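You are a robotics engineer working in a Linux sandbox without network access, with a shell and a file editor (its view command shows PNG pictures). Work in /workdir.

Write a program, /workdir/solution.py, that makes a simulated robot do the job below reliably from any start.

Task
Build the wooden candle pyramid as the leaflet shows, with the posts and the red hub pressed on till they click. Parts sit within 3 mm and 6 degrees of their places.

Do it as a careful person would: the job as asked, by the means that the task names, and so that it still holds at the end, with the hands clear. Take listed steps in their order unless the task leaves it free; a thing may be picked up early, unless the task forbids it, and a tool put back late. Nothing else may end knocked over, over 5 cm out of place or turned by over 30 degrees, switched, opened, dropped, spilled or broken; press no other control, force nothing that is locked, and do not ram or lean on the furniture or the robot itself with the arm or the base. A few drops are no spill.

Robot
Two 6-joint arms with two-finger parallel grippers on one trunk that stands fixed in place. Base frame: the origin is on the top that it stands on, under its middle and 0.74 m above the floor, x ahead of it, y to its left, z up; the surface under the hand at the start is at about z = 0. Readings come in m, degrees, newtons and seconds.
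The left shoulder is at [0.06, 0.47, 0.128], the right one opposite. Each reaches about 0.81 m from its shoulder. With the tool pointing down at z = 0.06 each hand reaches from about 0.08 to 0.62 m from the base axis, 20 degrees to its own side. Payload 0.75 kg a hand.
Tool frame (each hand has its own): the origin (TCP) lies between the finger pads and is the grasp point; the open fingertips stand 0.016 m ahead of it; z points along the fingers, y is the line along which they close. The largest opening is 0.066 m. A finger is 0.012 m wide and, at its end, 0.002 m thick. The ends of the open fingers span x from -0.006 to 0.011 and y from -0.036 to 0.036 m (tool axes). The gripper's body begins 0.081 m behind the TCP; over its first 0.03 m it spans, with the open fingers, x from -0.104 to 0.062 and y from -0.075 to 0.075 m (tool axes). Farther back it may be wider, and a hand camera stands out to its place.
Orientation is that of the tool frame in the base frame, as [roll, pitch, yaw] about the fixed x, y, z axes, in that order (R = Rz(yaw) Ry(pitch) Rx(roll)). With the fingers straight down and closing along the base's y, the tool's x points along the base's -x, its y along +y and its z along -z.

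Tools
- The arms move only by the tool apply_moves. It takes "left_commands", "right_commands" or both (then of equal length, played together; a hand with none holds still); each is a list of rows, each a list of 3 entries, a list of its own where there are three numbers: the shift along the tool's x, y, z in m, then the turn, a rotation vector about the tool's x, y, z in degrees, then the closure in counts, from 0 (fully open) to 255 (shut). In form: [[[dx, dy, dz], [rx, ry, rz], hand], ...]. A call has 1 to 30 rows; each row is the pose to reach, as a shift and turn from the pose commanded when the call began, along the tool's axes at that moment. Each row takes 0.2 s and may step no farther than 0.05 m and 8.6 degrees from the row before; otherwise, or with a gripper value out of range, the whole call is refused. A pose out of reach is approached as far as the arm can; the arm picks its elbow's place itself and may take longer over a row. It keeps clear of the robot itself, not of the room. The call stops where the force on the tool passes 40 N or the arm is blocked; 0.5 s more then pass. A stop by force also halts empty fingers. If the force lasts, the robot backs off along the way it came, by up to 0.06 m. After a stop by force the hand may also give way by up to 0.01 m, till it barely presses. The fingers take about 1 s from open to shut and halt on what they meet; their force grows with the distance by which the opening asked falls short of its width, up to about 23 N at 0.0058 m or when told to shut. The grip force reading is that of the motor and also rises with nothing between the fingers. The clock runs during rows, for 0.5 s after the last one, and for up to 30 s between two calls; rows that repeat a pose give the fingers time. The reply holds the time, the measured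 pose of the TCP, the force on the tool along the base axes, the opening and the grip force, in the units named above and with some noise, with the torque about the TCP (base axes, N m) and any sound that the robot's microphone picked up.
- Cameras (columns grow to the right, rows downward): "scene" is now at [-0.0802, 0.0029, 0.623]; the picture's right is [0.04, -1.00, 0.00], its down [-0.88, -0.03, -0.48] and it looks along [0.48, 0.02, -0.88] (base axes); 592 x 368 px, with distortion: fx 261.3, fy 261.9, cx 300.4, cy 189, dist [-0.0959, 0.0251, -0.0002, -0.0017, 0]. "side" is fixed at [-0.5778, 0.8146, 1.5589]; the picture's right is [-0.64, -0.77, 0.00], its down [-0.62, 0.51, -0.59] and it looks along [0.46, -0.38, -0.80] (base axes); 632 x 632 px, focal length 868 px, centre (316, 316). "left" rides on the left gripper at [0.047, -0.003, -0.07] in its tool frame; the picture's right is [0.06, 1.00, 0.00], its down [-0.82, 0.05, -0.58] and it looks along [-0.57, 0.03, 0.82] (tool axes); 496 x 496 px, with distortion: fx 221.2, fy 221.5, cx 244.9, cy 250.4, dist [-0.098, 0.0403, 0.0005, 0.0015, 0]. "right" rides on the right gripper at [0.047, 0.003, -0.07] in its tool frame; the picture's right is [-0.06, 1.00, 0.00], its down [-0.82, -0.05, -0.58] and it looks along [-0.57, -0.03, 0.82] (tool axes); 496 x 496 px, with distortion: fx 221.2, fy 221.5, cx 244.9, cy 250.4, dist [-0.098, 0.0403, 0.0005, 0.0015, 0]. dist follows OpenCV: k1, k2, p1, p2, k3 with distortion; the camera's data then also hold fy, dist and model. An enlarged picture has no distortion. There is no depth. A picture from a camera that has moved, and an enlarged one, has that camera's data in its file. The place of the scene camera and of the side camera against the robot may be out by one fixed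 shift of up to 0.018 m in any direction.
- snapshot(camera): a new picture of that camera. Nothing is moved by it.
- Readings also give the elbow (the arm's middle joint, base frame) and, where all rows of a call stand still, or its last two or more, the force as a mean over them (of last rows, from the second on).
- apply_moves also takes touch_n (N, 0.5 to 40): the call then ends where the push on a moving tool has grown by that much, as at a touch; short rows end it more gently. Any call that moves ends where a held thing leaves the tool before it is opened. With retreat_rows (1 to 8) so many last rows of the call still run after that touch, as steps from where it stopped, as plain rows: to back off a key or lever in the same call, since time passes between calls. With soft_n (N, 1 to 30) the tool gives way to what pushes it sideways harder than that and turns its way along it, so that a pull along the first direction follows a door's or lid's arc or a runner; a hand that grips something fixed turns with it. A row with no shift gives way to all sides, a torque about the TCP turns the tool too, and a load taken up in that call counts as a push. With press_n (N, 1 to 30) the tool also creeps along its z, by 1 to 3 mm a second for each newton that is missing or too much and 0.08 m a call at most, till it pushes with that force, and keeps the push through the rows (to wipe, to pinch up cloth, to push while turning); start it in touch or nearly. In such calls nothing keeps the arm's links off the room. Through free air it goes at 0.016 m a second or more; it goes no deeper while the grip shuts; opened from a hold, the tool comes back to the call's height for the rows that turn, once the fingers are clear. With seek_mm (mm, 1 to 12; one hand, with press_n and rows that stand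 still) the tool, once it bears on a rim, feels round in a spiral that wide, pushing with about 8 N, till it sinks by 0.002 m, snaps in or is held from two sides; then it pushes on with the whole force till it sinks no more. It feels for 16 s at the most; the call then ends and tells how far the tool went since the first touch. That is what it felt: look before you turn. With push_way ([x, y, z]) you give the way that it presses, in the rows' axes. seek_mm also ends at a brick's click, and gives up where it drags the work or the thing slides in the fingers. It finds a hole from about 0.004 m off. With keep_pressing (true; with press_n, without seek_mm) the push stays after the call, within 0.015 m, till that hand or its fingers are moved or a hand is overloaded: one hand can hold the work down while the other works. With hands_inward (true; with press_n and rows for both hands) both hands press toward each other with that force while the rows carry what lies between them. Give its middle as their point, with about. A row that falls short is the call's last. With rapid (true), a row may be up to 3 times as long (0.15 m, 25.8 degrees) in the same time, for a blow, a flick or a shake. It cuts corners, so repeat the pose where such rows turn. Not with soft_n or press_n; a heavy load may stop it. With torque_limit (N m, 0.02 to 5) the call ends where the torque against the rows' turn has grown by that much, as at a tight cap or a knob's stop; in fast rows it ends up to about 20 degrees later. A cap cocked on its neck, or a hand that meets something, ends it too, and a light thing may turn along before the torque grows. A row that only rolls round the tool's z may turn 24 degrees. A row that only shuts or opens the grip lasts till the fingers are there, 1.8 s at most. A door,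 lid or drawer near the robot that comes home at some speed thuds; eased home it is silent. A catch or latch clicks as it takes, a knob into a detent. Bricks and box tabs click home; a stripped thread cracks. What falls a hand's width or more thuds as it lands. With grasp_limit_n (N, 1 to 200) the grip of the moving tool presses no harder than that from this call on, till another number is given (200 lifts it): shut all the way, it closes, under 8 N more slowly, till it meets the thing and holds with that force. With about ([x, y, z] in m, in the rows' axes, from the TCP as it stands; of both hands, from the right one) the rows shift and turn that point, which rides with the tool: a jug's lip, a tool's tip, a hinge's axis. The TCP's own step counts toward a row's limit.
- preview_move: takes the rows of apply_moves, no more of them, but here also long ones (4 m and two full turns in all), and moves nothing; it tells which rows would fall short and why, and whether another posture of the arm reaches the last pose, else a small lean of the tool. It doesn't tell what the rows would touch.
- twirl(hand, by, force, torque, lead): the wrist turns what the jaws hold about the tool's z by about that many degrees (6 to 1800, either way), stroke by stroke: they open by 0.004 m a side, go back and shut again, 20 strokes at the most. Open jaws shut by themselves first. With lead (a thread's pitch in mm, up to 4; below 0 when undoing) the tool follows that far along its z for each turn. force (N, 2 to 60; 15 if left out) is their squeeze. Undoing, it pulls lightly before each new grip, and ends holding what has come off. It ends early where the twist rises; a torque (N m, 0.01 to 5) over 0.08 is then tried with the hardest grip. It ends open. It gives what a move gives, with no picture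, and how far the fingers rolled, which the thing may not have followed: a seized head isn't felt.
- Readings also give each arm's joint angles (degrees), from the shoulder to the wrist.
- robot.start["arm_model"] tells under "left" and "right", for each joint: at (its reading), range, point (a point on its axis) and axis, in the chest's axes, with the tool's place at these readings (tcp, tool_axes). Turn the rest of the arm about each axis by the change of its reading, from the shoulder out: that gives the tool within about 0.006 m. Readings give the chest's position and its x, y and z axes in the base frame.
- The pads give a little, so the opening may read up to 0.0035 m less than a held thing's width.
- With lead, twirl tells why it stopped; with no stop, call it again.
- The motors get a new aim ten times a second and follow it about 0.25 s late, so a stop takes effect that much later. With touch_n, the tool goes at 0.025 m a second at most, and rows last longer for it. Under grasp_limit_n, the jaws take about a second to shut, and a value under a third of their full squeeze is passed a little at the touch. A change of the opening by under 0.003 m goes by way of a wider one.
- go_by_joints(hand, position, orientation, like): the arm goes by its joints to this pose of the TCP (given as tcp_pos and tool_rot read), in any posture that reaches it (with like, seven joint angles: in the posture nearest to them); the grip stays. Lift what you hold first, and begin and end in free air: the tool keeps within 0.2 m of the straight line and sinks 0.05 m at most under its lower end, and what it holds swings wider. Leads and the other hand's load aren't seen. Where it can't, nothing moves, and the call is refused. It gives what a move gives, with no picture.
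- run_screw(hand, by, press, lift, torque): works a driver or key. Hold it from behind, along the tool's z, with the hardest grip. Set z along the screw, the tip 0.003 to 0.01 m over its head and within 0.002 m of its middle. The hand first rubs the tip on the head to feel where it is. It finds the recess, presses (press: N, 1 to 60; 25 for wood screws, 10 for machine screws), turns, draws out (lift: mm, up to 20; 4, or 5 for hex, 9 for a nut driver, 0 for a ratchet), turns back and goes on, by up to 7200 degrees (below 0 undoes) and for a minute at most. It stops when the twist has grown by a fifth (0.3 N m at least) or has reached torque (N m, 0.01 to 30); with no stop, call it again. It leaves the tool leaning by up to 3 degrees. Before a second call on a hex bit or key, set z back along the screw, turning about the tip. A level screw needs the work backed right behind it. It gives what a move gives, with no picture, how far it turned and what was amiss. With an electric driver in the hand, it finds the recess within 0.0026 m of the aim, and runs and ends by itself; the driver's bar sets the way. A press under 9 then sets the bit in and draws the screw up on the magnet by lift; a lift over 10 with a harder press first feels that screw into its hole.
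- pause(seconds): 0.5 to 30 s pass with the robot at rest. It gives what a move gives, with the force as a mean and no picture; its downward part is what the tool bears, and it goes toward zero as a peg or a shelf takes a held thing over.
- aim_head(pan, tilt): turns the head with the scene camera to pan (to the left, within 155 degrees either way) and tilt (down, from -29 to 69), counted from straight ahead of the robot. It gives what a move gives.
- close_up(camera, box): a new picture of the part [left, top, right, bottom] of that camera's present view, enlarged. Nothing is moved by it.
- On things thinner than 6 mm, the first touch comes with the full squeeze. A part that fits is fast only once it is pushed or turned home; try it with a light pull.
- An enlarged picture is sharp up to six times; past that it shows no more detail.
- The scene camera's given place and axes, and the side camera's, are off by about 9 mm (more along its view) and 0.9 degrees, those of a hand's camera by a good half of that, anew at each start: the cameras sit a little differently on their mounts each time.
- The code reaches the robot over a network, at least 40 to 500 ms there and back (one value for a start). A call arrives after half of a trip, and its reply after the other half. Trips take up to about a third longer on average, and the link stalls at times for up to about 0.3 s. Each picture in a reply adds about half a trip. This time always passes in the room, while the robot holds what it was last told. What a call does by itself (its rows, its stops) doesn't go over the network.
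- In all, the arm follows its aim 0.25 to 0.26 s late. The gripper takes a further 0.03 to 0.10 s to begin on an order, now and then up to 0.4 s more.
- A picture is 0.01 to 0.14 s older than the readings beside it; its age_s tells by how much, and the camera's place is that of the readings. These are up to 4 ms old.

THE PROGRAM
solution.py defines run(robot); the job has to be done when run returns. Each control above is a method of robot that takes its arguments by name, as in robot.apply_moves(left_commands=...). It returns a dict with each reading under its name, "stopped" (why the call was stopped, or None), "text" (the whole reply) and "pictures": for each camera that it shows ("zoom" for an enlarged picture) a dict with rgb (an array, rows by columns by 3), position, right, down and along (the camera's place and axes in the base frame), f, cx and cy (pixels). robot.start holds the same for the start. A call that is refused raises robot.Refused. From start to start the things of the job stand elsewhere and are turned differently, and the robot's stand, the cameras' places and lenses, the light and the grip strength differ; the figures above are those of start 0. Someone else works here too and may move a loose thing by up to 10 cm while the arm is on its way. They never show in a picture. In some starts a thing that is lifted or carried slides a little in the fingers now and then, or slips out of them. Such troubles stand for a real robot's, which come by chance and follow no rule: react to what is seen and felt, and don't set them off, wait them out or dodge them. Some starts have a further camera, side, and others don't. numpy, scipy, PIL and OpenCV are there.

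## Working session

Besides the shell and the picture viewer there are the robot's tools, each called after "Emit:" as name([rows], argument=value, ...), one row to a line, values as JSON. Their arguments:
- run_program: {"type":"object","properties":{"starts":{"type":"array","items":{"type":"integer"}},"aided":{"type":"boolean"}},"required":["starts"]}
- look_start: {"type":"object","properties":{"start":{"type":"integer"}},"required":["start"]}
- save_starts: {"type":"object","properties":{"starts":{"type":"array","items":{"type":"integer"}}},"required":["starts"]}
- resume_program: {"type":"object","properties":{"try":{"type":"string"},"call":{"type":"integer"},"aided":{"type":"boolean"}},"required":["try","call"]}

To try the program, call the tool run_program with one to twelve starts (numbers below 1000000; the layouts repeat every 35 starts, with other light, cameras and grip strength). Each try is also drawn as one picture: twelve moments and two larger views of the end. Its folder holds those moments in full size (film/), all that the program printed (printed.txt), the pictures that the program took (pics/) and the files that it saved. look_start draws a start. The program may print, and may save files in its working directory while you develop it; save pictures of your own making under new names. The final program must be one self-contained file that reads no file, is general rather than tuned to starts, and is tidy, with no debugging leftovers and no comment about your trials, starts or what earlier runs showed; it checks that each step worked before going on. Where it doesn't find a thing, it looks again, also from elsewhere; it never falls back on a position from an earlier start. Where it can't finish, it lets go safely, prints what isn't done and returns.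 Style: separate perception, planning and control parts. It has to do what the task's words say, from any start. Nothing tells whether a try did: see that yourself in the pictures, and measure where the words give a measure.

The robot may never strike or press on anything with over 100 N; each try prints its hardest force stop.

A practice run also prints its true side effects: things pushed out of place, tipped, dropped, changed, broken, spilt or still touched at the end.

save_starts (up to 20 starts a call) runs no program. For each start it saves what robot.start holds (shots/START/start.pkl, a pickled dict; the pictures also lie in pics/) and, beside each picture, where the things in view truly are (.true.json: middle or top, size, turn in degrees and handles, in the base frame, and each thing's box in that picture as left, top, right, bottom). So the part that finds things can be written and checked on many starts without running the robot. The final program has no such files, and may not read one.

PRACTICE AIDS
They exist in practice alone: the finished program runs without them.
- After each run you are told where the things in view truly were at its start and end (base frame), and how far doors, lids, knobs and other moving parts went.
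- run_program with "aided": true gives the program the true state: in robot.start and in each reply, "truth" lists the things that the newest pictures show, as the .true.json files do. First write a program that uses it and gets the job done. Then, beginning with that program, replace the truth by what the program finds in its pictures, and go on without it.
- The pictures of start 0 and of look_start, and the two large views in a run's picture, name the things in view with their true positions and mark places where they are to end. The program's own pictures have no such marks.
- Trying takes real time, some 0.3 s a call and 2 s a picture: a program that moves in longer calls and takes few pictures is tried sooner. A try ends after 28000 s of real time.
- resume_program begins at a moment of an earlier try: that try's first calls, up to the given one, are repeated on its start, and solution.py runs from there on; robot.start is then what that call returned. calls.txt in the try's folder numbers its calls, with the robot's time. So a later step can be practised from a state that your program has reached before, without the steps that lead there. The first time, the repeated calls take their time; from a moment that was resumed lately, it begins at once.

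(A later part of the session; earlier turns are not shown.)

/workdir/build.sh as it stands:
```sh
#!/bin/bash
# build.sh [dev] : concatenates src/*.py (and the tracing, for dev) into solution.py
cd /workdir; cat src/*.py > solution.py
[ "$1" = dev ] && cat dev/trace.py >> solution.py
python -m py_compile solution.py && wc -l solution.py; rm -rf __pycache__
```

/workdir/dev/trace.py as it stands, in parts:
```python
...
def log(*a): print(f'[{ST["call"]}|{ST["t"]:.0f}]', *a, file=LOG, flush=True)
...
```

```bash
cd /workdir
grep -h -E "END|prepared|base error|mount" runs/023_*/log.txt | cut -c1-260; grep -n -v "  fit .* ok" runs/023_start12/log.txt | sed -n '30,100p' | cut -c1-200
```

```text
[30|45] mount left True [ 1.8   0.97 -2.    0.16  0.18 -0.16]
[41|73] mount right True [-0.06 -0.26  8.9  -0.19 -0.24  0.07]
[49|94] prepared; lost [] offsets [ 0.01 -0.11  0.28 -0.44  0.38  0.84] [ 0.79 -0.12 -0.04 -2.62  1.26  0.47] table (array([ -61.84, -578.26,   -0.  ]), array([782.38, 626.51,   0.  ]))
[49|94]   base error [-2.8  -3.07]
[298|536] END free ['crossbar', 'hub', 'vane', 'vane', 'vane', 'vane', 'vane', 'vane'] real 1155 cpu 98 {'measure': 57, 'measure_turning': 8, 'search': 22, 'route': 3, 'next_move': 7, 'seat_for': 1, 'spot_for': 0}
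[29|51] mount left True [-5.89  0.42  2.96  0.11  0.1   0.2 ]
[40|80] mount right True [ 1.34  3.63 15.13  0.36  0.17  0.29]
[48|104] prepared; lost [] offsets [-1.61  0.09  0.01  3.14 -1.34 -1.32] [-0.28  0.23  0.09 -1.51  2.09 -0.28] table (array([ -63.53, -582.78,   -0.  ]), array([790.77, 629.  ,   0.  ]))
[48|104]   base error [-0.52 -0.47]
[379|794] END free ['post', 'candle', 'candle', 'crossbar', 'hub', 'vane', 'vane', 'vane', 'vane', 'vane', 'vane'] real 1531 cpu 193 {'measure': 61, 'measure_turning': 8, 'search': 90, 'route': 4, 'next_move': 33, 'seat_for': 1}
[29|40] mount left True [-12.26   2.13  -6.2    0.02   0.08   0.09]
[40|63] mount right True [-6.31  0.    4.7   0.25 -0.27 -0.01]
[48|83] prepared; lost [] offsets [-1.04  0.1   0.01  3.17  0.37  0.19] [ 0.26  0.1  -0.11 -0.81  0.68  2.22] table (array([ -60.92, -574.86,   -0.  ]), array([784.61, 630.77,   0.  ]))
[48|83]   base error [-1.71  1.83]
[615|1126] END free [] real 2598 cpu 242 {'measure': 134, 'measure_turning': 28, 'search': 57, 'route': 10, 'next_move': 17, 'seat_for': 2, 'spot_for': 5}
[39|48] mount left True [-2.38  1.37  6.45  0.08  0.21 -0.22]
[50|72] mount right True [-6.12 -3.53  6.79 -0.03  0.12  0.11]
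[58|92] prepared; lost [] offsets [ 0.22  0.01 -0.23 -1.15  0.13 -0.74] [ 0.3   0.05  0.26 -1.5   0.44 -4.99] table (array([ -59.55, -578.2 ,   -0.  ]), array([787.84, 627.  ,   0.  ]))
[58|92]   base error [-0.15 -0.83]
[692|1136] END free ['vane', 'vane'] real 2845 cpu 279 {'measure': 133, 'measure_turning': 25, 'search': 44, 'route': 10, 'next_move': 61, 'seat_for': 1, 'spot_for': 3}
53:[42|86] travel right to [ 183. -103.  195.] [ 71.  -4. 102.  -0.  67.   0.] room 25.0 25.0
55:[44|91] travel right to [116. -50. 195.] [ 89.   7.  88. -14.  77.  64.] room 25.0 25.0
57:[46|96] travel right to [ 399. -422.  373.] [  8.  -8.  72.   0. 100.   0.] room 25.0 25.0
58:[48|104] prepared; lost [] offsets [-1.61  0.09  0.01  3.14 -1.34 -1.32] [-0.28  0.23  0.09 -1.51  2.09 -0.28] table (array([ -63.53, -582.78,   -0.  ]), array([790.77, 629.  ,   0.  ]))
59:[48|104]   base error [-0.52 -0.47]
60:[49|104] ===== PICK turntable right cost 0.9 grip 1 spare False at [ 406.  -144.8    0. ] yaw -29 tilt 0.0 
61:[50|107] travel right to [ 395. -156.   96.] [ 43.  12. 103.   2.  45.  -5.] room 25.0 13.4
64:[55|118]   grasp miss [-2.92 -0.09 -3.87  0.14 -0.66  0.16] F [-5.6 -5.9  9.6] gap 40.2 q [ 43.  17. 103.   3.  37.  -4.]
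66:[58|123]   in hand [-2.44  0.05 -4.38 -0.08  3.01 -0.17] F [ 1.4 -0.1 -4.1] gap 11.7 q [ 43.  14. 100.   2.  43.  -3.]
67:[58|123] ----- FIT turntable right [212.7  -1.9  19. ] yaw 4 tilt 0.1
68:[58|123] travel right to [213.  -2. 117.] [ 71.  18.  89.   3.  56. -10.] room 25.0 25.0
73:[63|133]   lined up in 2 [ 0.37 -0.29 -0.01 -0.13 -0.17 -0.  ]
74:[64|135]   stroke -10.5 [ 3.78  0.55 11.59  0.09 -0.95  0.  ] F [0.9 1.8 7.1] gap 11.7 q [ 71.  19.  93.   5.  47. -10.]
77:[68|141]   lined up in 3 [-0.19 -0.38  0.77 -0.11  0.14 -0.  ]
78:[69|143]   stroke -11.3 [ 3.7  -0.4  12.15 -0.07 -0.86  0.  ] F [-0.5  1.6  9.6] gap 11.7 q [ 71.  18.  94.   5.  46. -10.]
81:[73|150]   lined up in 3 [ 0.2  -0.14  0.24 -0.01  0.01 -0.  ]
82:[74|151]   stroke -10.7 [ 1.04  0.18  6.44 -0.06 -0.11 -0.  ] F [0.1 0.8 2.8] gap 11.7 q [ 71.  18.  95.   6.  44. -11.]
83:[75|153]   stroke -8.4 [ 2.01  0.15  0.63 -0.12 -0.32  0.  ] F [-1.4  0.2 10.3] gap 11.7 q [ 71.  19.  96.   6.  43. -11.]
87:[80|161]   LEFT turntable seated [ 0.44 -0.17 -0.13  0.09 -0.14 -0.  ]
88:[80|161]   TRUTH [214.  -1.  95.] 126.0 0 believed [212.9  -2.4  18.9] yaw 5 tilt 0.3
89:[81|161] ===== PICK snowman right cost 3.9 grip 2 spare False at [463.4   5.2   0. ] yaw -0 tilt 0.0 
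90:[82|166] travel right to [445. -13.  62.] [51. 34. 77. -5. 39.  9.] room 10.9 17.5
93:[87|177]   grasp miss [-0.18  0.44  0.15 -0.13  0.35  0.17] F [-6.1 -7.7  1.5] gap 38.9 q [51. 42. 70. -3. 36.  9.]
95:[90|181]   in hand [-0.08 -0.01  0.5  -0.21  0.06  0.3 ] F [ 0.6  0.8 -4.8] gap 21.3 q [51. 39. 68. -2. 41.  8.]
96:[90|181] ----- FIT snowman right [215.5 -36.4  26.8] yaw 65 tilt 0.3
97:[90|181] travel right to [217. -40.  84.] [ 60.  13. 107.  33.  44. -70.] room 25.0 14.4
100:[92|187]   turned turntable by -0.3
103:[94|192]   lined up in 1 [ 0.1  -0.77 -1.17  0.08  0.1   0.  ]
104:[95|197]   stroke -9.3 [ 0.93  0.25  4.88  0.12 -0.21  0.  ] F [1.3 1.2 2.4] gap 21.3 q [ 61.  16. 108.  38.  38. -74.]
105:[96|199]   stroke -6.9 [ 1.07 -0.48 -1.04  0.02 -0.22  0.  ] F [ 0.  -2.9  9.2] gap 21.3 q [ 61.  17. 109.  38.  37. -75.]
109:[101|209]   turned turntable by 1.1
111:[101|209]   LEFT snowman seated [ 0.35  0.    0.31 -0.38  0.3   0.  ]
112:[101|209]   TRUTH [219. -33.  52.] 124.0 0 believed [217.2 -34.9  27. ] yaw 66 tilt 0.4
113:[102|209] ===== PICK snowman right cost 8.9 grip 2 spare False at [ 203.1 -466.1   -0. ] yaw 0 tilt 0.0 
114:[102|209] travel right to [ 216. -443.   62.] [ 29.  -9. 141. -16.  75. 156.] room 15.6 16.8
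117:[109|235]   grasp miss [ 0.32 -0.91  0.02 -0.19  0.58 -0.67] F [1.4 1.1 3.5] gap 38.2 q [ 26.  -6. 147. -17.  62. 157.]
119:[112|240]   in hand [ 0.35 -0.11  0.46 -0.56  0.04 -0.5 ] F [-1.  0. -5.] gap 21.7 q [ 26. -12. 144. -16.  71. 154.]
120:[112|240] ----- FIT snowman right [180.8  11.6  27.2] yaw 113 tilt 0.5
121:[112|240] travel right to [177.  12.  85.] [ 88.  31.  77. -31.  76. 104.] room 18.2 14.6
124:[115|251]   turned turntable by -0.1
127:[117|256]   lined up in 1 [ 0.37  0.39 -0.99  0.17 -0.08  0.  ]
128:[118|261]   stroke -9.5 [ 0.25  0.81  1.91  0.12 -0.17  0.  ] F [-0.4  1.4  3.1] gap 21.7 q [ 88.  34.  79. -30.  69. 106.]
129:[119|262]   stroke -3.9 [-0.02  0.79 -0.04 -0.08 -0.15 -0.  ] F [-0.5 -1.7  5.1] gap 21.7 q [ 88.  34.  80. -31.  69. 106.]
133:[124|270]   turned turntable by -1.4
135:[124|270]   LEFT snowman seated [-0.46 -0.25 -0.3   0.64 -0.26  0.  ]
136:[124|270]   TRUTH [183.  13.  52.] 154.0 0 believed [181.5  11.7  26.8] yaw 112 tilt 0.8
137:[125|270] ===== PICK snowman right cost 10.0 grip 2 spare False at [ 132.9 -358.3    0. ] yaw 0 tilt 0.0 
138:[125|270] travel right to [ 158. -365.   62.] [  22.  -14.  145.   18.   74. -152.] room 16.8 16.5
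141:[132|292]   grasp miss [  0.96   0.77 -40.11   0.31   0.36   0.13] F [ 1.9 -0.6  2.7] gap 38.1 q [  23.  -14.  146.   20.   71. -152.]
142:[133|294]   FORGET snowman [ 132.9 -358.2   -0. ] yaw 0 tilt 0.0
143:[134|297] !!!!! SETBACK the fingers missed the snowman
144:[135|297] travel right to [ 399. -422.  373.] [  8.  -8.  72.   0. 100.   0.] room 17.3 25.0
146:[139|306]   FOUND snowman [ 132.9 -358.2    0. ] yaw 0 tilt 0.0
147:[140|314] ===== PICK snowman right cost 11.5 grip 2 spare False at [ 132.9 -358.2    0. ] yaw 0 tilt 0.0 
148:[140|314] travel right to [ 158. -365.   62.] [  22.  -14.  145.   18.   74. -152.] room 25.0 17.2
149:[142|315]   fit 65 right snowman FAIL sup 0.00/0.00 n 0 sur 0.0 [0. 0. 0. 0. 0. 0.]
150:[142|315]   FORGET snowman [ 132.9 -358.2    0. ] yaw 0 tilt 0.0
151:[142|315] !!!!! SETBACK the snowman is not where it was
152:[143|315] travel right to [ 399. -422.  373.] [  8.  -8.  72.   0. 100.   0.] room 25.0 25.0
154:[148|321]   FOUND snowman [ 132.9 -358.2    0. ] yaw 0 tilt 0.0
155:[149|328] ===== PICK snowman right cost 12.2 grip 3 spare False at [ 132.9 -358.2    0. ] yaw 0 tilt 0.0 
156:[149|328] travel right to [ 162. -375.   57.] [   8.   -8.  146.   24.   77. -155.] room 25.0 19.5
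157:[151|329]   fit 67 right snowman FAIL sup 0.00/0.00 n 0 sur 0.0 [0. 0. 0. 0. 0. 0.]
158:[151|329]   FORGET snowman [ 132.9 -358.2    0. ] yaw 0 tilt 0.0
159:[151|329] !!!!! SETBACK the snowman is not where it was
160:[152|329] travel right to [ 399. -422.  373.] [  8.  -8.  72.   0. 100.   0.] room 25.0 25.0
162:[157|335]   FOUND snowman [ 132.9 -358.2    0. ] yaw 0 tilt 0.0
163:[158|341] ===== PICK snowman right cost 13.0 grip 2 spare False at [ 132.9 -358.2    0. ] yaw 0 tilt 0.0 
164:[158|341] travel right to [ 158. -365.   62.] [  22.  -14.  145.   18.   74. -152.] room 25.0 17.2
165:[161|346]   fit 69 right snowman FAIL sup 0.00/0.00 n 0 sur 0.0 [0. 0. 0. 0. 0. 0.]
166:[161|346]   FORGET snowman [ 132.9 -358.2    0. ] yaw 0 tilt 0.0
```

View /workdir/runs/023_start5/film.png

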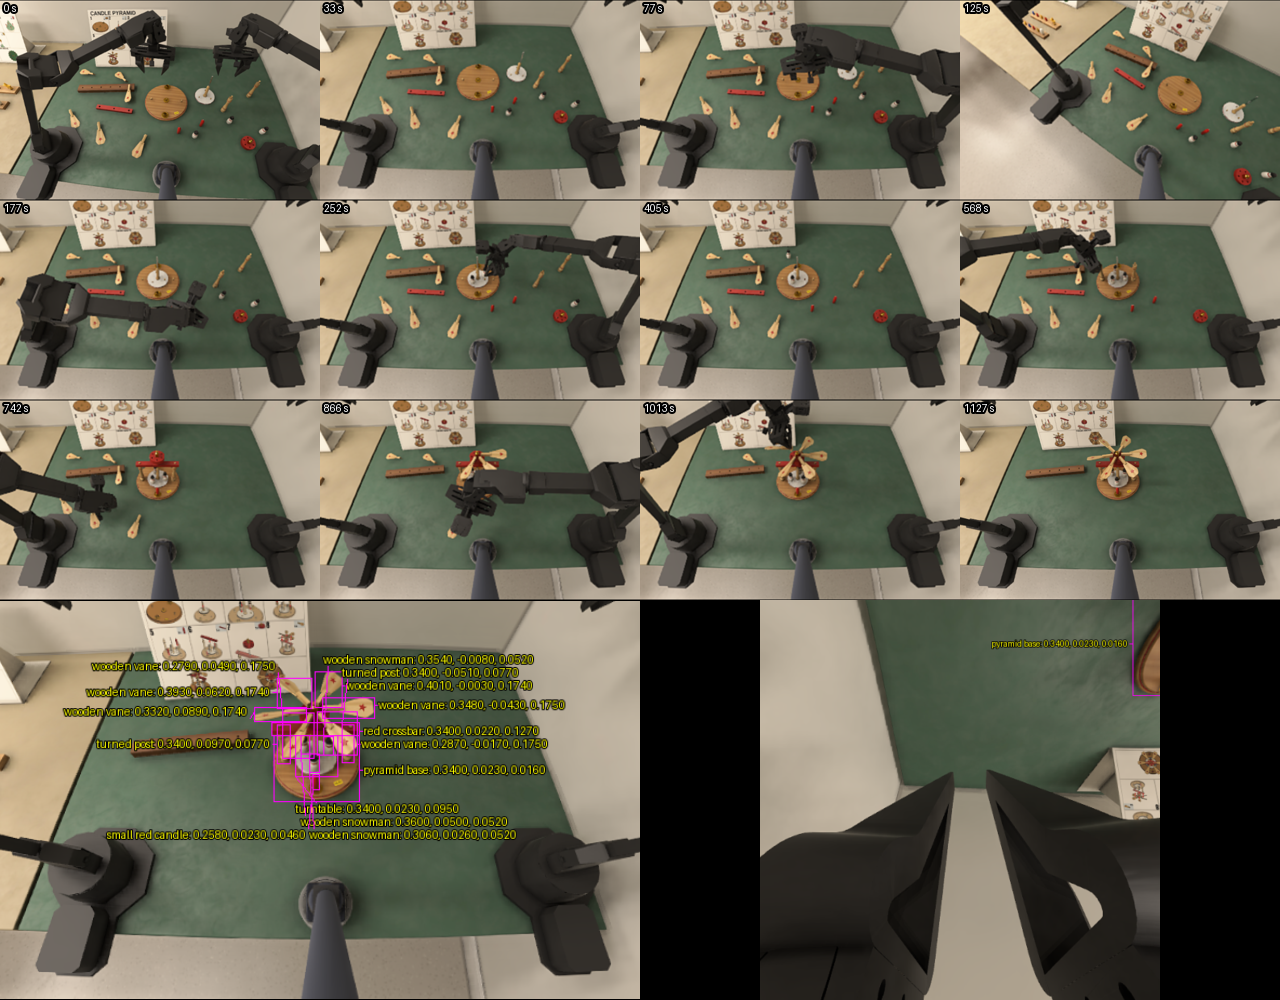

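```bash
cd /workdir; ls runs/023_start5/pics | wc -l; ls runs/023_start5/pics | sed 's/[0-9]*_//' | sort | uniq -c; awk '{print $2,$3}' runs/023_start5/calls.txt | head -3; sed -n '125,136p' runs/023_start12/calls.txt | cut -c1-300; grep -n -A8 '^\[125|' runs/023_start12/log.txt | cut -c1-200 | head -12; ls runs/023_start12/film; grep -n -B3 -A3 "force on the tool" runs/023_start12/log.txt | cut -c1-200
```

```text
466
      1 left.json
      1 left.png
      1 right.json
      1 right.png
      1 scene.json
      1 scene.png
      1 side.json
      1 side.png
    229 zoom.json
    229 zoom.png
0.9 s
5.5 s
6.3 s
125 272.6 s close_up
126 280.4 s apply_moves
127 285.8 s apply_moves
128 287.7 s apply_moves
129 288.2 s close_up
130 289.8 s apply_moves
131 290.3 s close_up
132 291.8 s apply_moves
133 294.2 s apply_moves
134 296.7 s apply_moves
135 297.3 s close_up
136 304.4 s apply_moves
137:[125|270] ===== PICK snowman right cost 10.0 grip 2 spare False at [ 132.9 -358.3    0. ] yaw 0 tilt 0.0 
138:[125|270] travel right to [ 158. -365.   62.] [  22.  -14.  145.   18.   74. -152.] room 16.8 16.5
139-[129|288]   fit 62 right snowman ok sup 0.87 n 226 sur 0.5 [-0.18  0.14 -0.16  0.11 -0.03  0.61]
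140-[131|290]   fit 63 right snowman ok sup 0.87 n 227 sur 0.6 [-0.03  0.02 -0.16  0.06 -0.01 -0.26]
141-[132|292]   grasp miss [  0.96   0.77 -40.11   0.31   0.36   0.13] F [ 1.9 -0.6  2.7] gap 38.1 q [  23.  -14.  146.   20.   71. -152.]
142-[133|294]   FORGET snowman [ 132.9 -358.2   -0. ] yaw 0 tilt 0.0
143-[134|297] !!!!! SETBACK the fingers missed the snowman
144-[135|297] travel right to [ 399. -422.  373.] [  8.  -8.  72.   0. 100.   0.] room 17.3 25.0
145-[139|306]   fit 64 scene snowman ok sup 0.92 n 222 sur 0.6 [ 1.23 -2.85 -0.    0.01  0.    0.  ]
146-[139|306]   FOUND snowman [ 132.9 -358.2    0. ] yaw 0 tilt 0.0
00_0s.png
01_37s.png
02_64s.png
03_104s.png
04_135s.png
05_192s.png
06_249s.png
07_349s.png
08_440s.png
09_607s.png
10_711s.png
11_794s.png
226-[236|477]   FOUND snowman [ 132.9 -358.2    0. ] yaw 0 tilt 0.0
227-[237|484] ===== PICK snowman right cost 19.0 grip 2 spare False at [ 132.9 -358.2    0. ] yaw 0 tilt 0.0 
228-[237|484] travel right to [ 158. -365.   62.] [  22.  -14.  145.   18.   74. -152.] room 25.0 17.2
229:[238|492]   TEXT ['stops so far: 1, the hardest at 44 N', 'stopped in row 26 (right hand): the force on the tool passed its limit at 44 N (the readings are from after the stop); the commanded pose
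230:[238|492] !!!!! SETBACK the right arm was stopped: stopped in row 26 (right hand): the force on the tool passed its limit at 44 N (the readings are from after the stop); the commanded pose is now 
231-[239|495]   TEXT ['stops so far: 1, the hardest at 44 N'] None
232-[240|496]   TEXT ['stops so far: 1, the hardest at 44 N'] None
233-[241|496] ===== PICK snowman right cost 19.7 grip 3 spare False at [ 132.9 -358.2    0. ] yaw 0 tilt 0.0 
--
321-[305|629]   TEXT ['stops so far: 1, the hardest at 44 N'] None
322-[305|629] ===== PICK snowman right cost 22.8 grip 2 spare False at [ 132.7 -341.9   -0. ] yaw 0 tilt 0.0 
323-[305|629] travel right to [ 159. -342.   62.] [  33.   -9.  140.   16.   75. -155.] room 25.0 17.2
324:[306|638]   TEXT ['stops so far: 2, the hardest at 52 N', 'stopped in row 30 (right hand): the force on the tool passed its limit at 52 N (the readings are from after the stop); the commanded pose
325:[306|638] !!!!! SETBACK the right arm was stopped: stopped in row 30 (right hand): the force on the tool passed its limit at 52 N (the readings are from after the stop); the commanded pose is now 
326-[307|640]   TEXT ['stops so far: 2, the hardest at 52 N'] None
327-[308|641]   TEXT ['stops so far: 2, the hardest at 52 N'] None
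328-[310|641]   fit 98 scene post FAIL sup 0.01/0.05 n 227 sur 2.8 [  4.06 -15.75   1.54   2.28   1.85  -0.01]
```

View /workdir/runs/023_start12/film.png

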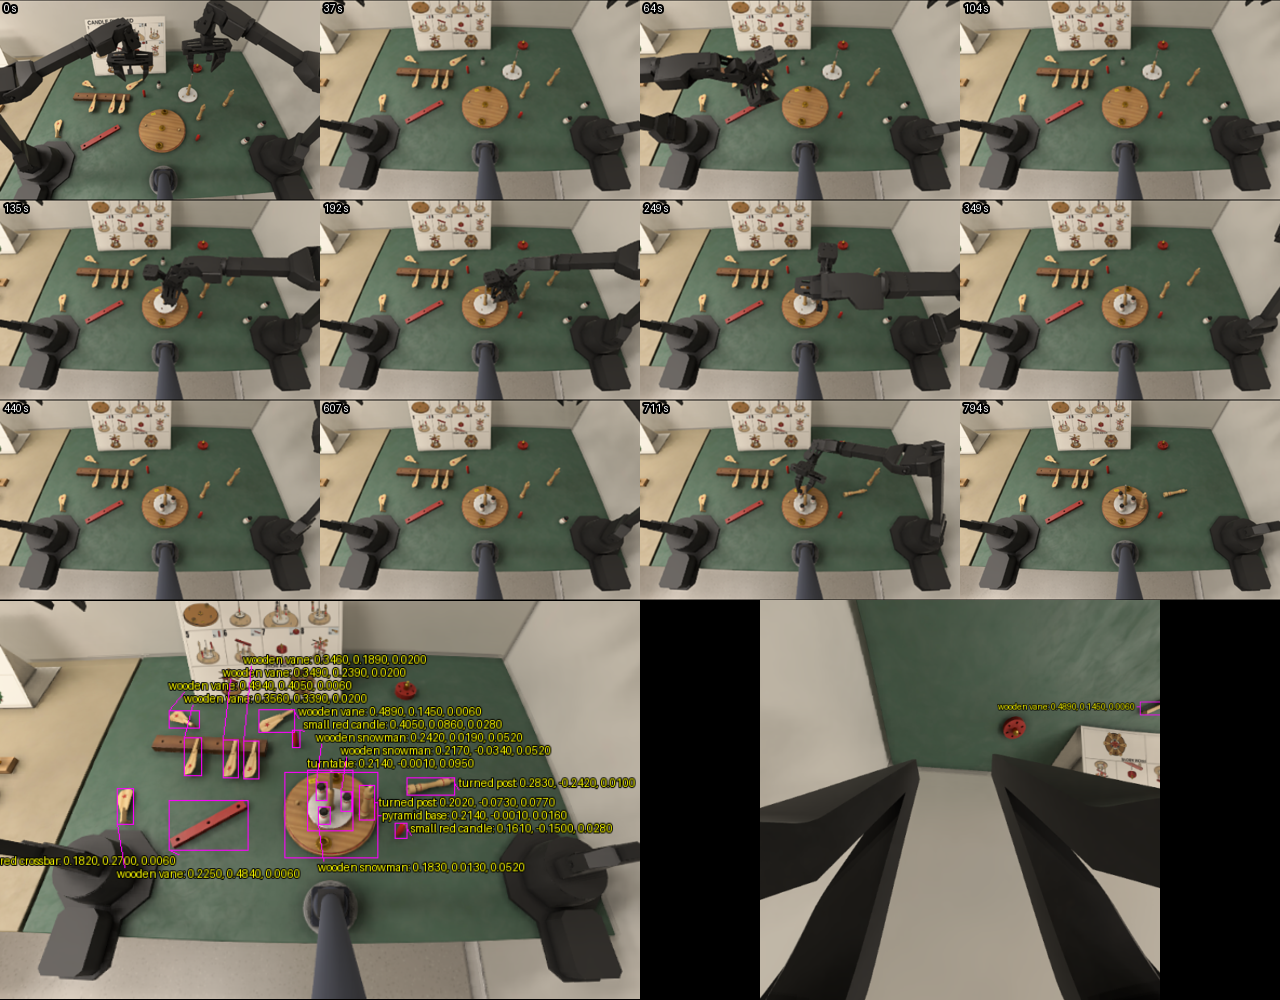

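```bash
cd /workdir; grep -n -B12 -A3 "seat for the snowman has moved" runs/023_start0/log.txt | cut -c1-190 | head -60; echo; grep -n -A22 "PICK crossbar" runs/023_start0/log.txt | cut -c1-220
```

```text
107-[94|186] ===== PICK snowman right cost 6.0 grip 2 spare False at [ 238.1 -258.6    0. ] yaw 0 tilt 0.0 
108-[94|186] travel right to [ 220. -240.   62.] [ 74.   4. 125. -28.  69. 133.] room 16.3 16.5
109-[98|201]   fit 48 right snowman ok sup 0.92 n 226 sur 0.8 [ 0.16 -0.79 -0.14  0.02  0.   -0.06]
110-[100|203]   fit 49 right snowman ok sup 0.90 n 228 sur 0.5 [ 0.19 -0.01  0.01  0.02  0.   -0.05]
111-[101|206]   grasp miss [ 0.87  0.35 -0.32  0.16  0.17  0.  ] F [-0.4  1.3  3.5] gap 37.6 q [ 69.   8. 129. -29.  59. 134.]
112-[104|210]   fit 50 right snowman ok sup 0.79 n 224 sur 0.9 [0.39 0.87 0.03 0.63 0.54 0.24]
113-[104|210]   in hand [ 1.02  0.12  0.75 -0.01 -0.55  0.26] F [ 0.4 -0.7 -4.7] gap 21.7 q [ 69.   3. 127. -27.  65. 130.]
114-[104|210] ----- FIT snowman right [369.9  12.3  27. ] yaw 23 tilt 0.3
115-[104|210] travel right to [366.  14.  84.] [ 68.  49.  45. -31.  86.  93.] room 25.0 14.5
116-[106|217]   fit 51 right snowman ok sup 0.76 n 210 sur 0.2 [-0.06  0.02  0.02 -0.01 -0.01 -0.01]
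117-[106|217]   fit 52 right turntable ok sup 0.82 n 260 sur 1.4 [ 1.14 -0.42 -0.07  0.03 -0.11 -0.03]
118-[106|217]   turned turntable by 77.9
119:[106|217] !!!!! SETBACK the seat for the snowman has moved
120-[107|220] ----- FIT snowman right [360.5 -28.8  27.1] yaw 71 tilt 0.2
121-[107|220] travel right to [357. -30.  84.] [ 63.  23.  91. -26.  44.  53.] room 14.8 14.9
122-[109|224]   fit 53 right snowman ok sup 0.18/0.73 n 202 sur 0.8 [-0.42  0.38 -2.16 -0.78 -0.85 -0.04]
123-[109|224]   fit 54 right turntable ok sup 0.93 n 260 sur 0.8 [ 0.5   0.03 -0.08 -0.04 -0.04 -1.68]
124-[109|224]   turned turntable by -78.1
125:[109|224] !!!!! SETBACK the seat for the snowman has moved
126-[111|231]   stroke 32.8  F [-0.5  0.5 -4.7] gap 21.6 q [ 61.  21.  89. -21.  47.  49.]
127-[111|231] ----- FIT snowman right [370.6  12.9  26.9] yaw 22 tilt 0.2
128-[111|231] travel right to [368.  14.  86.] [ 67.  49.  44. -30.  87.  92.] room 11.1 14.4

271:[252|496] ===== PICK crossbar left cost 6.0 grip 2 spare False at [251.4 408.1  -0. ] yaw 15 tilt 0.0 
272-[252|496] travel left to [233. 403.  63.] [-38. -34. 156.  22.  48. -66.] room 19.8 25.0
273-[256|509]   fit 117 left crossbar ok sup 0.94 n 213 sur 2.0 [-0.02  1.35 -0.64  0.05 -0.01 -0.58]
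274-[258|511]   fit 118 left crossbar ok sup 0.97 n 199 sur 0.8 [ 0.14  0.15 -0.23 -0.02 -0.01 -0.12]
275-[259|514]   grasp miss [-0.59 -0.32 -1.67 -0.26  0.06  0.05] F [-0.5 -1.5  3.6] gap 40.4 q [-33. -23. 159.  28.  33. -70.]
276-[262|518]   fit 119 left crossbar ok sup 1.00 n 170 sur 0.7 [ 0.54 -0.35 -0.69 -0.24 -0.21  0.01]
277-[262|518]   in hand [-0.29 -0.04 -2.4  -0.49  0.27  0.14] F [ 0.5  0.4 -6.1] gap 21.7 q [-33. -31. 155.  22.  43. -62.]
278-[262|518] ----- FIT crossbar left [390.7 -13.4 120.9] yaw -68 tilt 0.2
279-[262|518] travel left to [389. -10. 221.] [-54.  36.  40.  -4.  85.  14.] room 25.0 25.0
280-[263|521]   TEXT ['stopped in row 10 (left hand): the held thing left the tool; the commanded pose is now the measured one'] stopped in row 10 (left hand): the held thing left the tool; the commanded pose is now the 
281-[263|521] !!!!! SETBACK the left arm was stopped: stopped in row 10 (left hand): the held thing left the tool; the commanded pose is now the measured one
282-[264|522]   FORGET crossbar [311.  344.3  84.6] yaw 3 tilt 0.6
283-[266|524] travel left to [399. 422. 373.] [ -8.  -8.  72.   0. 100.   0.] room 25.0 25.0
284-[270|530]   fit 120 scene crossbar ok sup 0.65 n 196 sur 1.8 [ 5.12  0.59 -0.97  6.42  0.31  3.55]
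285-[270|530]   FOUND crossbar [274.1 376.6  11.2] yaw -180 tilt 96.5
286-[271|536] !!!!! SETBACK no crossbar can be brought to its place
287-[272|536] !!!!! SETBACK no crossbar can be brought to its place
288-[273|536] !!!!! SETBACK no crossbar can be brought to its place
289-[274|536] !!!!! SETBACK no crossbar can be brought to its place
290-[275|536] !!!!! SETBACK no crossbar can be brought to its place
291-[276|536] !!!!! SETBACK no crossbar can be brought to its place
292-[277|536] !!!!! SETBACK no crossbar can be brought to its place
293-[278|536] !!!!! SETBACK no crossbar can be brought to its place
```

```bash
cd /workdir; grep -E "turned|SETBACK|FIT|PICK|fit .* (turntable|snowman)" runs/023_start5/log.txt | sed -n '5,75p' | cut -c1-170
```

```text
[21|11]   fit 15 scene snowman ok sup 0.95 n 212 sur 0.9 [-1.84 -2.99  0.07  0.01  0.02  0.01]
[22|11]   fit 16 scene snowman ok sup 0.90 n 224 sur 0.5 [-1.5  -1.58 -0.03  0.   -0.    0.  ]
[23|11]   fit 17 scene snowman ok sup 0.93 n 221 sur 0.7 [-2.16 -1.52 -0.01  0.   -0.    0.  ]
[50|83]   fit 26 scene turntable FAIL sup 0.02/0.02 n 259 sur 0.3 [-0.93 -1.06 -0.24  1.18  0.49 -0.02]
[53|86]   fit 27 scene turntable FAIL sup 0.20 n 259 sur 2.9 [-3.44 -9.52  9.92  8.34 -3.32  2.13]
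[54|86]   fit 28 scene turntable FAIL sup 0.17 n 260 sur 3.2 [-4.53  7.16 11.3  -8.66 -6.11 -2.2 ]
[55|86]   fit 29 scene turntable FAIL sup 0.23 n 260 sur 2.1 [-3.27 -0.45  8.07  0.12 -6.54  0.07]
[56|86]   fit 30 scene turntable FAIL sup 0.28 n 260 sur 1.8 [-1.79 -5.44  5.59 -0.38 -1.6  -0.19]
[58|86]   fit 31 scene turntable FAIL sup 0.20 n 260 sur 3.1 [ -3.01 -11.1    8.98   8.55  -3.2    2.26]
[59|86]   fit 32 scene turntable FAIL sup 0.23 n 260 sur 2.4 [-3.29  5.68  9.75 -0.55 -3.38 -0.14]
[60|86]   fit 33 scene turntable FAIL sup 0.19 n 260 sur 3.2 [-2.81 11.01  8.56 -9.95 -3.48 -2.54]
[61|86]   fit 34 scene turntable FAIL sup 0.18 n 260 sur 3.1 [-3.86 -9.35 10.49 11.28 -3.64  2.74]
[66|86]   fit 35 scene turntable FAIL sup 0.18 n 260 sur 3.3 [-3.73 10.03  9.97 -9.39 -5.1  -2.44]
[67|86]   fit 36 scene turntable FAIL sup 0.20 n 259 sur 2.3 [-1.44 -8.96  4.87  7.65 -1.82  1.96]
[68|86]   fit 37 scene turntable FAIL sup 0.22 n 259 sur 2.5 [-4.22  0.19 10.47 -0.29 -6.44  0.07]
[69|86]   fit 38 scene turntable FAIL sup 0.24 n 260 sur 2.9 [-4.53  5.39 12.42 -0.87 -4.58 -0.33]
[71|86]   fit 39 scene turntable FAIL sup 0.09 n 260 sur 1.8 [ 1.41  5.17 -4.27 -1.69 -2.95 -0.41]
[72|86]   fit 40 scene turntable FAIL sup 0.10 n 260 sur 0.6 [-0.14  1.12  0.37  1.03 -2.54  0.24]
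[75|117]   fit 41 scene turntable ok sup 0.91 n 259 sur 0.4 [-1.89 -0.75  0.09 -0.03  0.02  0.52]
[75|117]   turned turntable by -35.5
[76|128] ===== PICK turntable right cost 1.1 grip 1 spare False at [ 407.9 -226.7    0. ] yaw -35 tilt 0.0 
[79|134]   fit 42 right turntable ok sup 0.87 n 256 sur 1.2 [-2.97 -4.37 -0.19 -0.01 -0.1  -0.22]
[81|136]   fit 43 right turntable ok sup 0.83 n 258 sur 0.5 [-0.06 -0.12 -0.21 -0.02 -0.    0.04]
[85|142]   fit 44 right turntable ok sup 0.78 n 259 sur 1.7 [ 1.69  4.11 -0.25  2.69 -0.6   0.11]
[85|142] ----- FIT turntable right [337.8  24.8  19. ] yaw -15 tilt 0.0
[87|147]   fit 45 right turntable ok sup 0.81 n 257 sur 0.7 [ 0.09  0.04 -0.03 -0.51  0.09  0.02]
[89|149]   fit 47 right turntable ok sup 0.82 n 256 sur 0.6 [ 0.01 -0.08 -0.06 -0.46  0.1  -0.02]
[92|152]   fit 49 right turntable ok sup 0.63/0.84 n 259 sur 0.7 [-0.14 -1.01 -0.08 -2.56  0.58 -0.07]
[96|159]   fit 51 right turntable ok sup 0.85 n 247 sur 0.3 [ 0.08  0.42 -0.21 -0.01 -0.04 -0.12]
[98|167] ===== PICK snowman left cost 5.1 grip 2 spare False at [ 169.  -110.6    0. ] yaw 0 tilt 0.0 
[102|177]   fit 52 left snowman ok sup 0.86 n 226 sur 1.0 [ 0.86  0.23 -0.72  0.09  0.02 -1.98]
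[104|179]   fit 53 left snowman ok sup 0.85 n 227 sur 1.1 [ 0.33  0.26 -0.16 -0.02  0.04  1.45]
[108|185]   fit 54 left snowman ok sup 0.77 n 219 sur 1.1 [-0.23 -1.05 -0.3   0.14  0.4  -0.18]
[108|185] ----- FIT snowman left [313.1  49.2  26.8] yaw 15 tilt 0.1
[110|189]   fit 55 left snowman ok sup 0.74 n 208 sur 0.1 [ 0.01 -0.02 -0.01  0.02  0.03 -0.  ]
[110|189]   fit 56 left turntable ok sup 0.95 n 260 sur 1.2 [ 0.53 -0.87  0.42 -0.12 -0.01  1.26]
[110|189]   turned turntable by -0.3
[112|191]   fit 57 left snowman ok sup 0.74 n 194 sur 0.1 [-0.   -0.02 -0.01  0.01  0.05 -0.  ]
[112|191]   fit 58 left turntable ok sup 0.93 n 260 sur 0.7 [-0.08  0.2  -0.04 -0.02 -0.02  0.12]
[115|195]   fit 59 left snowman FAIL sup 0.19/0.46 n 194 sur 1.4 [ 1.23 -0.71  0.64  3.18  3.78 -0.12]
[115|195] !!!!! SETBACK the snowman is not in the hand as it should be
[120|201]   fit 60 left turntable ok sup 0.95 n 260 sur 0.3 [ 0.06 -0.07 -0.   -0.02  0.08  0.36]
[120|201]   turned turntable by 0.4
[120|201]   fit 61 left snowman ok sup 0.91 n 174 sur 0.4 [-0.61  0.04 -0.53  0.13  0.18  0.39]
[122|210] ===== PICK snowman right cost 5.3 grip 2 spare False at [ 248.7 -274.7    0. ] yaw 0 tilt 0.0 
[125|218]   fit 62 right snowman ok sup 0.82 n 225 sur 2.4 [ 1.3  -2.43  0.27 -0.07 -0.08  3.33]
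[127|220]   fit 63 right snowman ok sup 0.78 n 227 sur 0.7 [ 0.05 -0.21 -0.3   0.05  0.   -2.35]
[131|226]   fit 64 right snowman ok sup 0.74 n 225 sur 1.0 [ 0.78 -0.27 -0.51  0.51  0.4   0.09]
[131|226] ----- FIT snowman right [329.9  -7.8  26.9] yaw 135 tilt 0.0
[134|235]   fit 65 right snowman ok sup 0.54/0.56 n 210 sur 0.6 [ 0.18 -0.39 -0.96  1.49  2.16 -0.01]
[134|235]   fit 66 right turntable ok sup 0.74 n 260 sur 0.4 [ 0.04  0.06 -0.21  0.14 -0.08 -0.02]
[134|235]   turned turntable by -51.0
[134|235] !!!!! SETBACK the seat for the snowman has moved
[135|239] ----- FIT snowman right [307.5  11.   26.8] yaw 69 tilt 0.1
[137|244]   fit 67 right snowman ok sup 0.63/0.64 n 208 sur 0.3 [ 0.01 -0.02 -0.37  0.84  0.89 -0.01]
[137|244]   fit 68 right turntable ok sup 0.90 n 260 sur 0.5 [ 0.08 -0.32  0.05  0.04  0.02  0.25]
[137|244]   turned turntable by 51.3
[137|244] !!!!! SETBACK the seat for the snowman has moved
[138|247] ----- FIT snowman right [330.1  -8.   26.9] yaw 136 tilt 0.1
[140|252]   fit 69 right snowman ok sup 0.54/0.55 n 208 sur 0.6 [ 0.12 -0.24 -0.82  1.34  1.9   0.02]
[140|252]   fit 70 right turntable ok sup 0.72 n 260 sur 0.4 [-0.27  0.02 -0.02  0.06 -0.01  0.04]
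[140|252]   turned turntable by -46.5
[140|252] !!!!! SETBACK the seat for the snowman has moved
[143|261]   fit 71 right snowman ok sup 0.68/0.66 n 224 sur 0.2 [ 0.03  0.05 -0.04  0.07  0.01  0.01]
[149|271]   fit 72 right snowman ok sup 0.83 n 226 sur 0.5 [ 0.8  -0.19  0.67 -0.09  0.33  0.01]
[151|278] ===== PICK snowman left cost 5.3 grip 2 spare False at [499.  -14.2   0.2] yaw 90 tilt 0.4 
[154|285]   fit 73 left snowman ok sup 0.92 n 226 sur 1.2 [-0.6   1.03 -0.03 -0.1  -0.4  -0.01]
[156|286]   fit 74 left snowman ok sup 0.90 n 227 sur 1.6 [-0.06 -0.19  0.52  0.04 -0.04  0.01]
[160|292]   fit 75 left snowman ok sup 0.80 n 224 sur 0.7 [-0.44 -0.34  0.45  0.09 -0.25 -0.03]
[160|292] ----- FIT snowman left [309.2   8.2  26.8] yaw 134 tilt 0.2
[162|300]   fit 76 left snowman ok sup 0.65/0.68 n 211 sur 0.3 [-0.11 -0.16 -0.45  0.88 -0.72  0.04]
```

```bash
cd /workdir; ls; wc -l src/*.py dev/*.py; cat build.sh
```

```text
bak
build.sh
data
dev
pics
runs
shots
solution.py
src
start0
   121 src/a_geometry.py
   149 src/b_solids.py
   184 src/c_parts.py
   217 src/d_vision.py
    58 src/e_arm.py
   200 src/f_belief.py
   150 src/g_eyes.py
   181 src/h_survey.py
   136 src/j_space.py
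   293 src/k_plan.py
   184 src/m_control.py
   200 src/n_skills.py
   105 src/o_job.py
    21 dev/bot2.py
     8 dev/colors0.py
    57 dev/devlib.py
    45 dev/dry.py
   139 dev/exp.py
    17 dev/fake.py
    30 dev/lib.py
   114 dev/models0.py
    11 dev/mont.py
    19 dev/plot.py
    37 dev/s_full1.py
    15 dev/t1.py
    15 dev/t10.py
    27 dev/t11.py
    16 dev/t12.py
     5 dev/t2.py
    50 dev/t3.py
    55 dev/t4.py
    14 dev/t5.py
    33 dev/t6.py
     8 dev/t7.py
    56 dev/t8.py
    17 dev/t9.py
   106 dev/trace.py
    29 dev/u1.py
    22 dev/u2.py
    29 dev/u3.py
    29 dev/u4.py
     3 dev/u5.py
    37 dev/u6.py
     5 dev/u7.py
    13 dev/u8.py
    10 dev/u9.py
     7 dev/v1.py
     6 dev/v2.py
     6 dev/v3.py
    25 dev/v4.py
     7 dev/w1.py
     6 dev/w2.py
    13 dev/w3.py
     5 dev/w4.py
    17 dev/w5.py
    10 dev/w6.py
    11 dev/w7.py
     6 dev/w8.py
     6 dev/w9.py
    10 dev/x1.py
     8 dev/x2.py
    12 dev/x3.py
     8 dev/x4.py
    10 dev/x5.py
  3443 total
#!/bin/bash
# build.sh [dev] : concatenates src/*.py (and the tracing, for dev) into solution.py
cd /workdir; cat src/*.py > solution.py
[ "$1" = dev ] && cat dev/trace.py >> solution.py
python -m py_compile solution.py && wc -l solution.py; rm -rf __pycache__
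```

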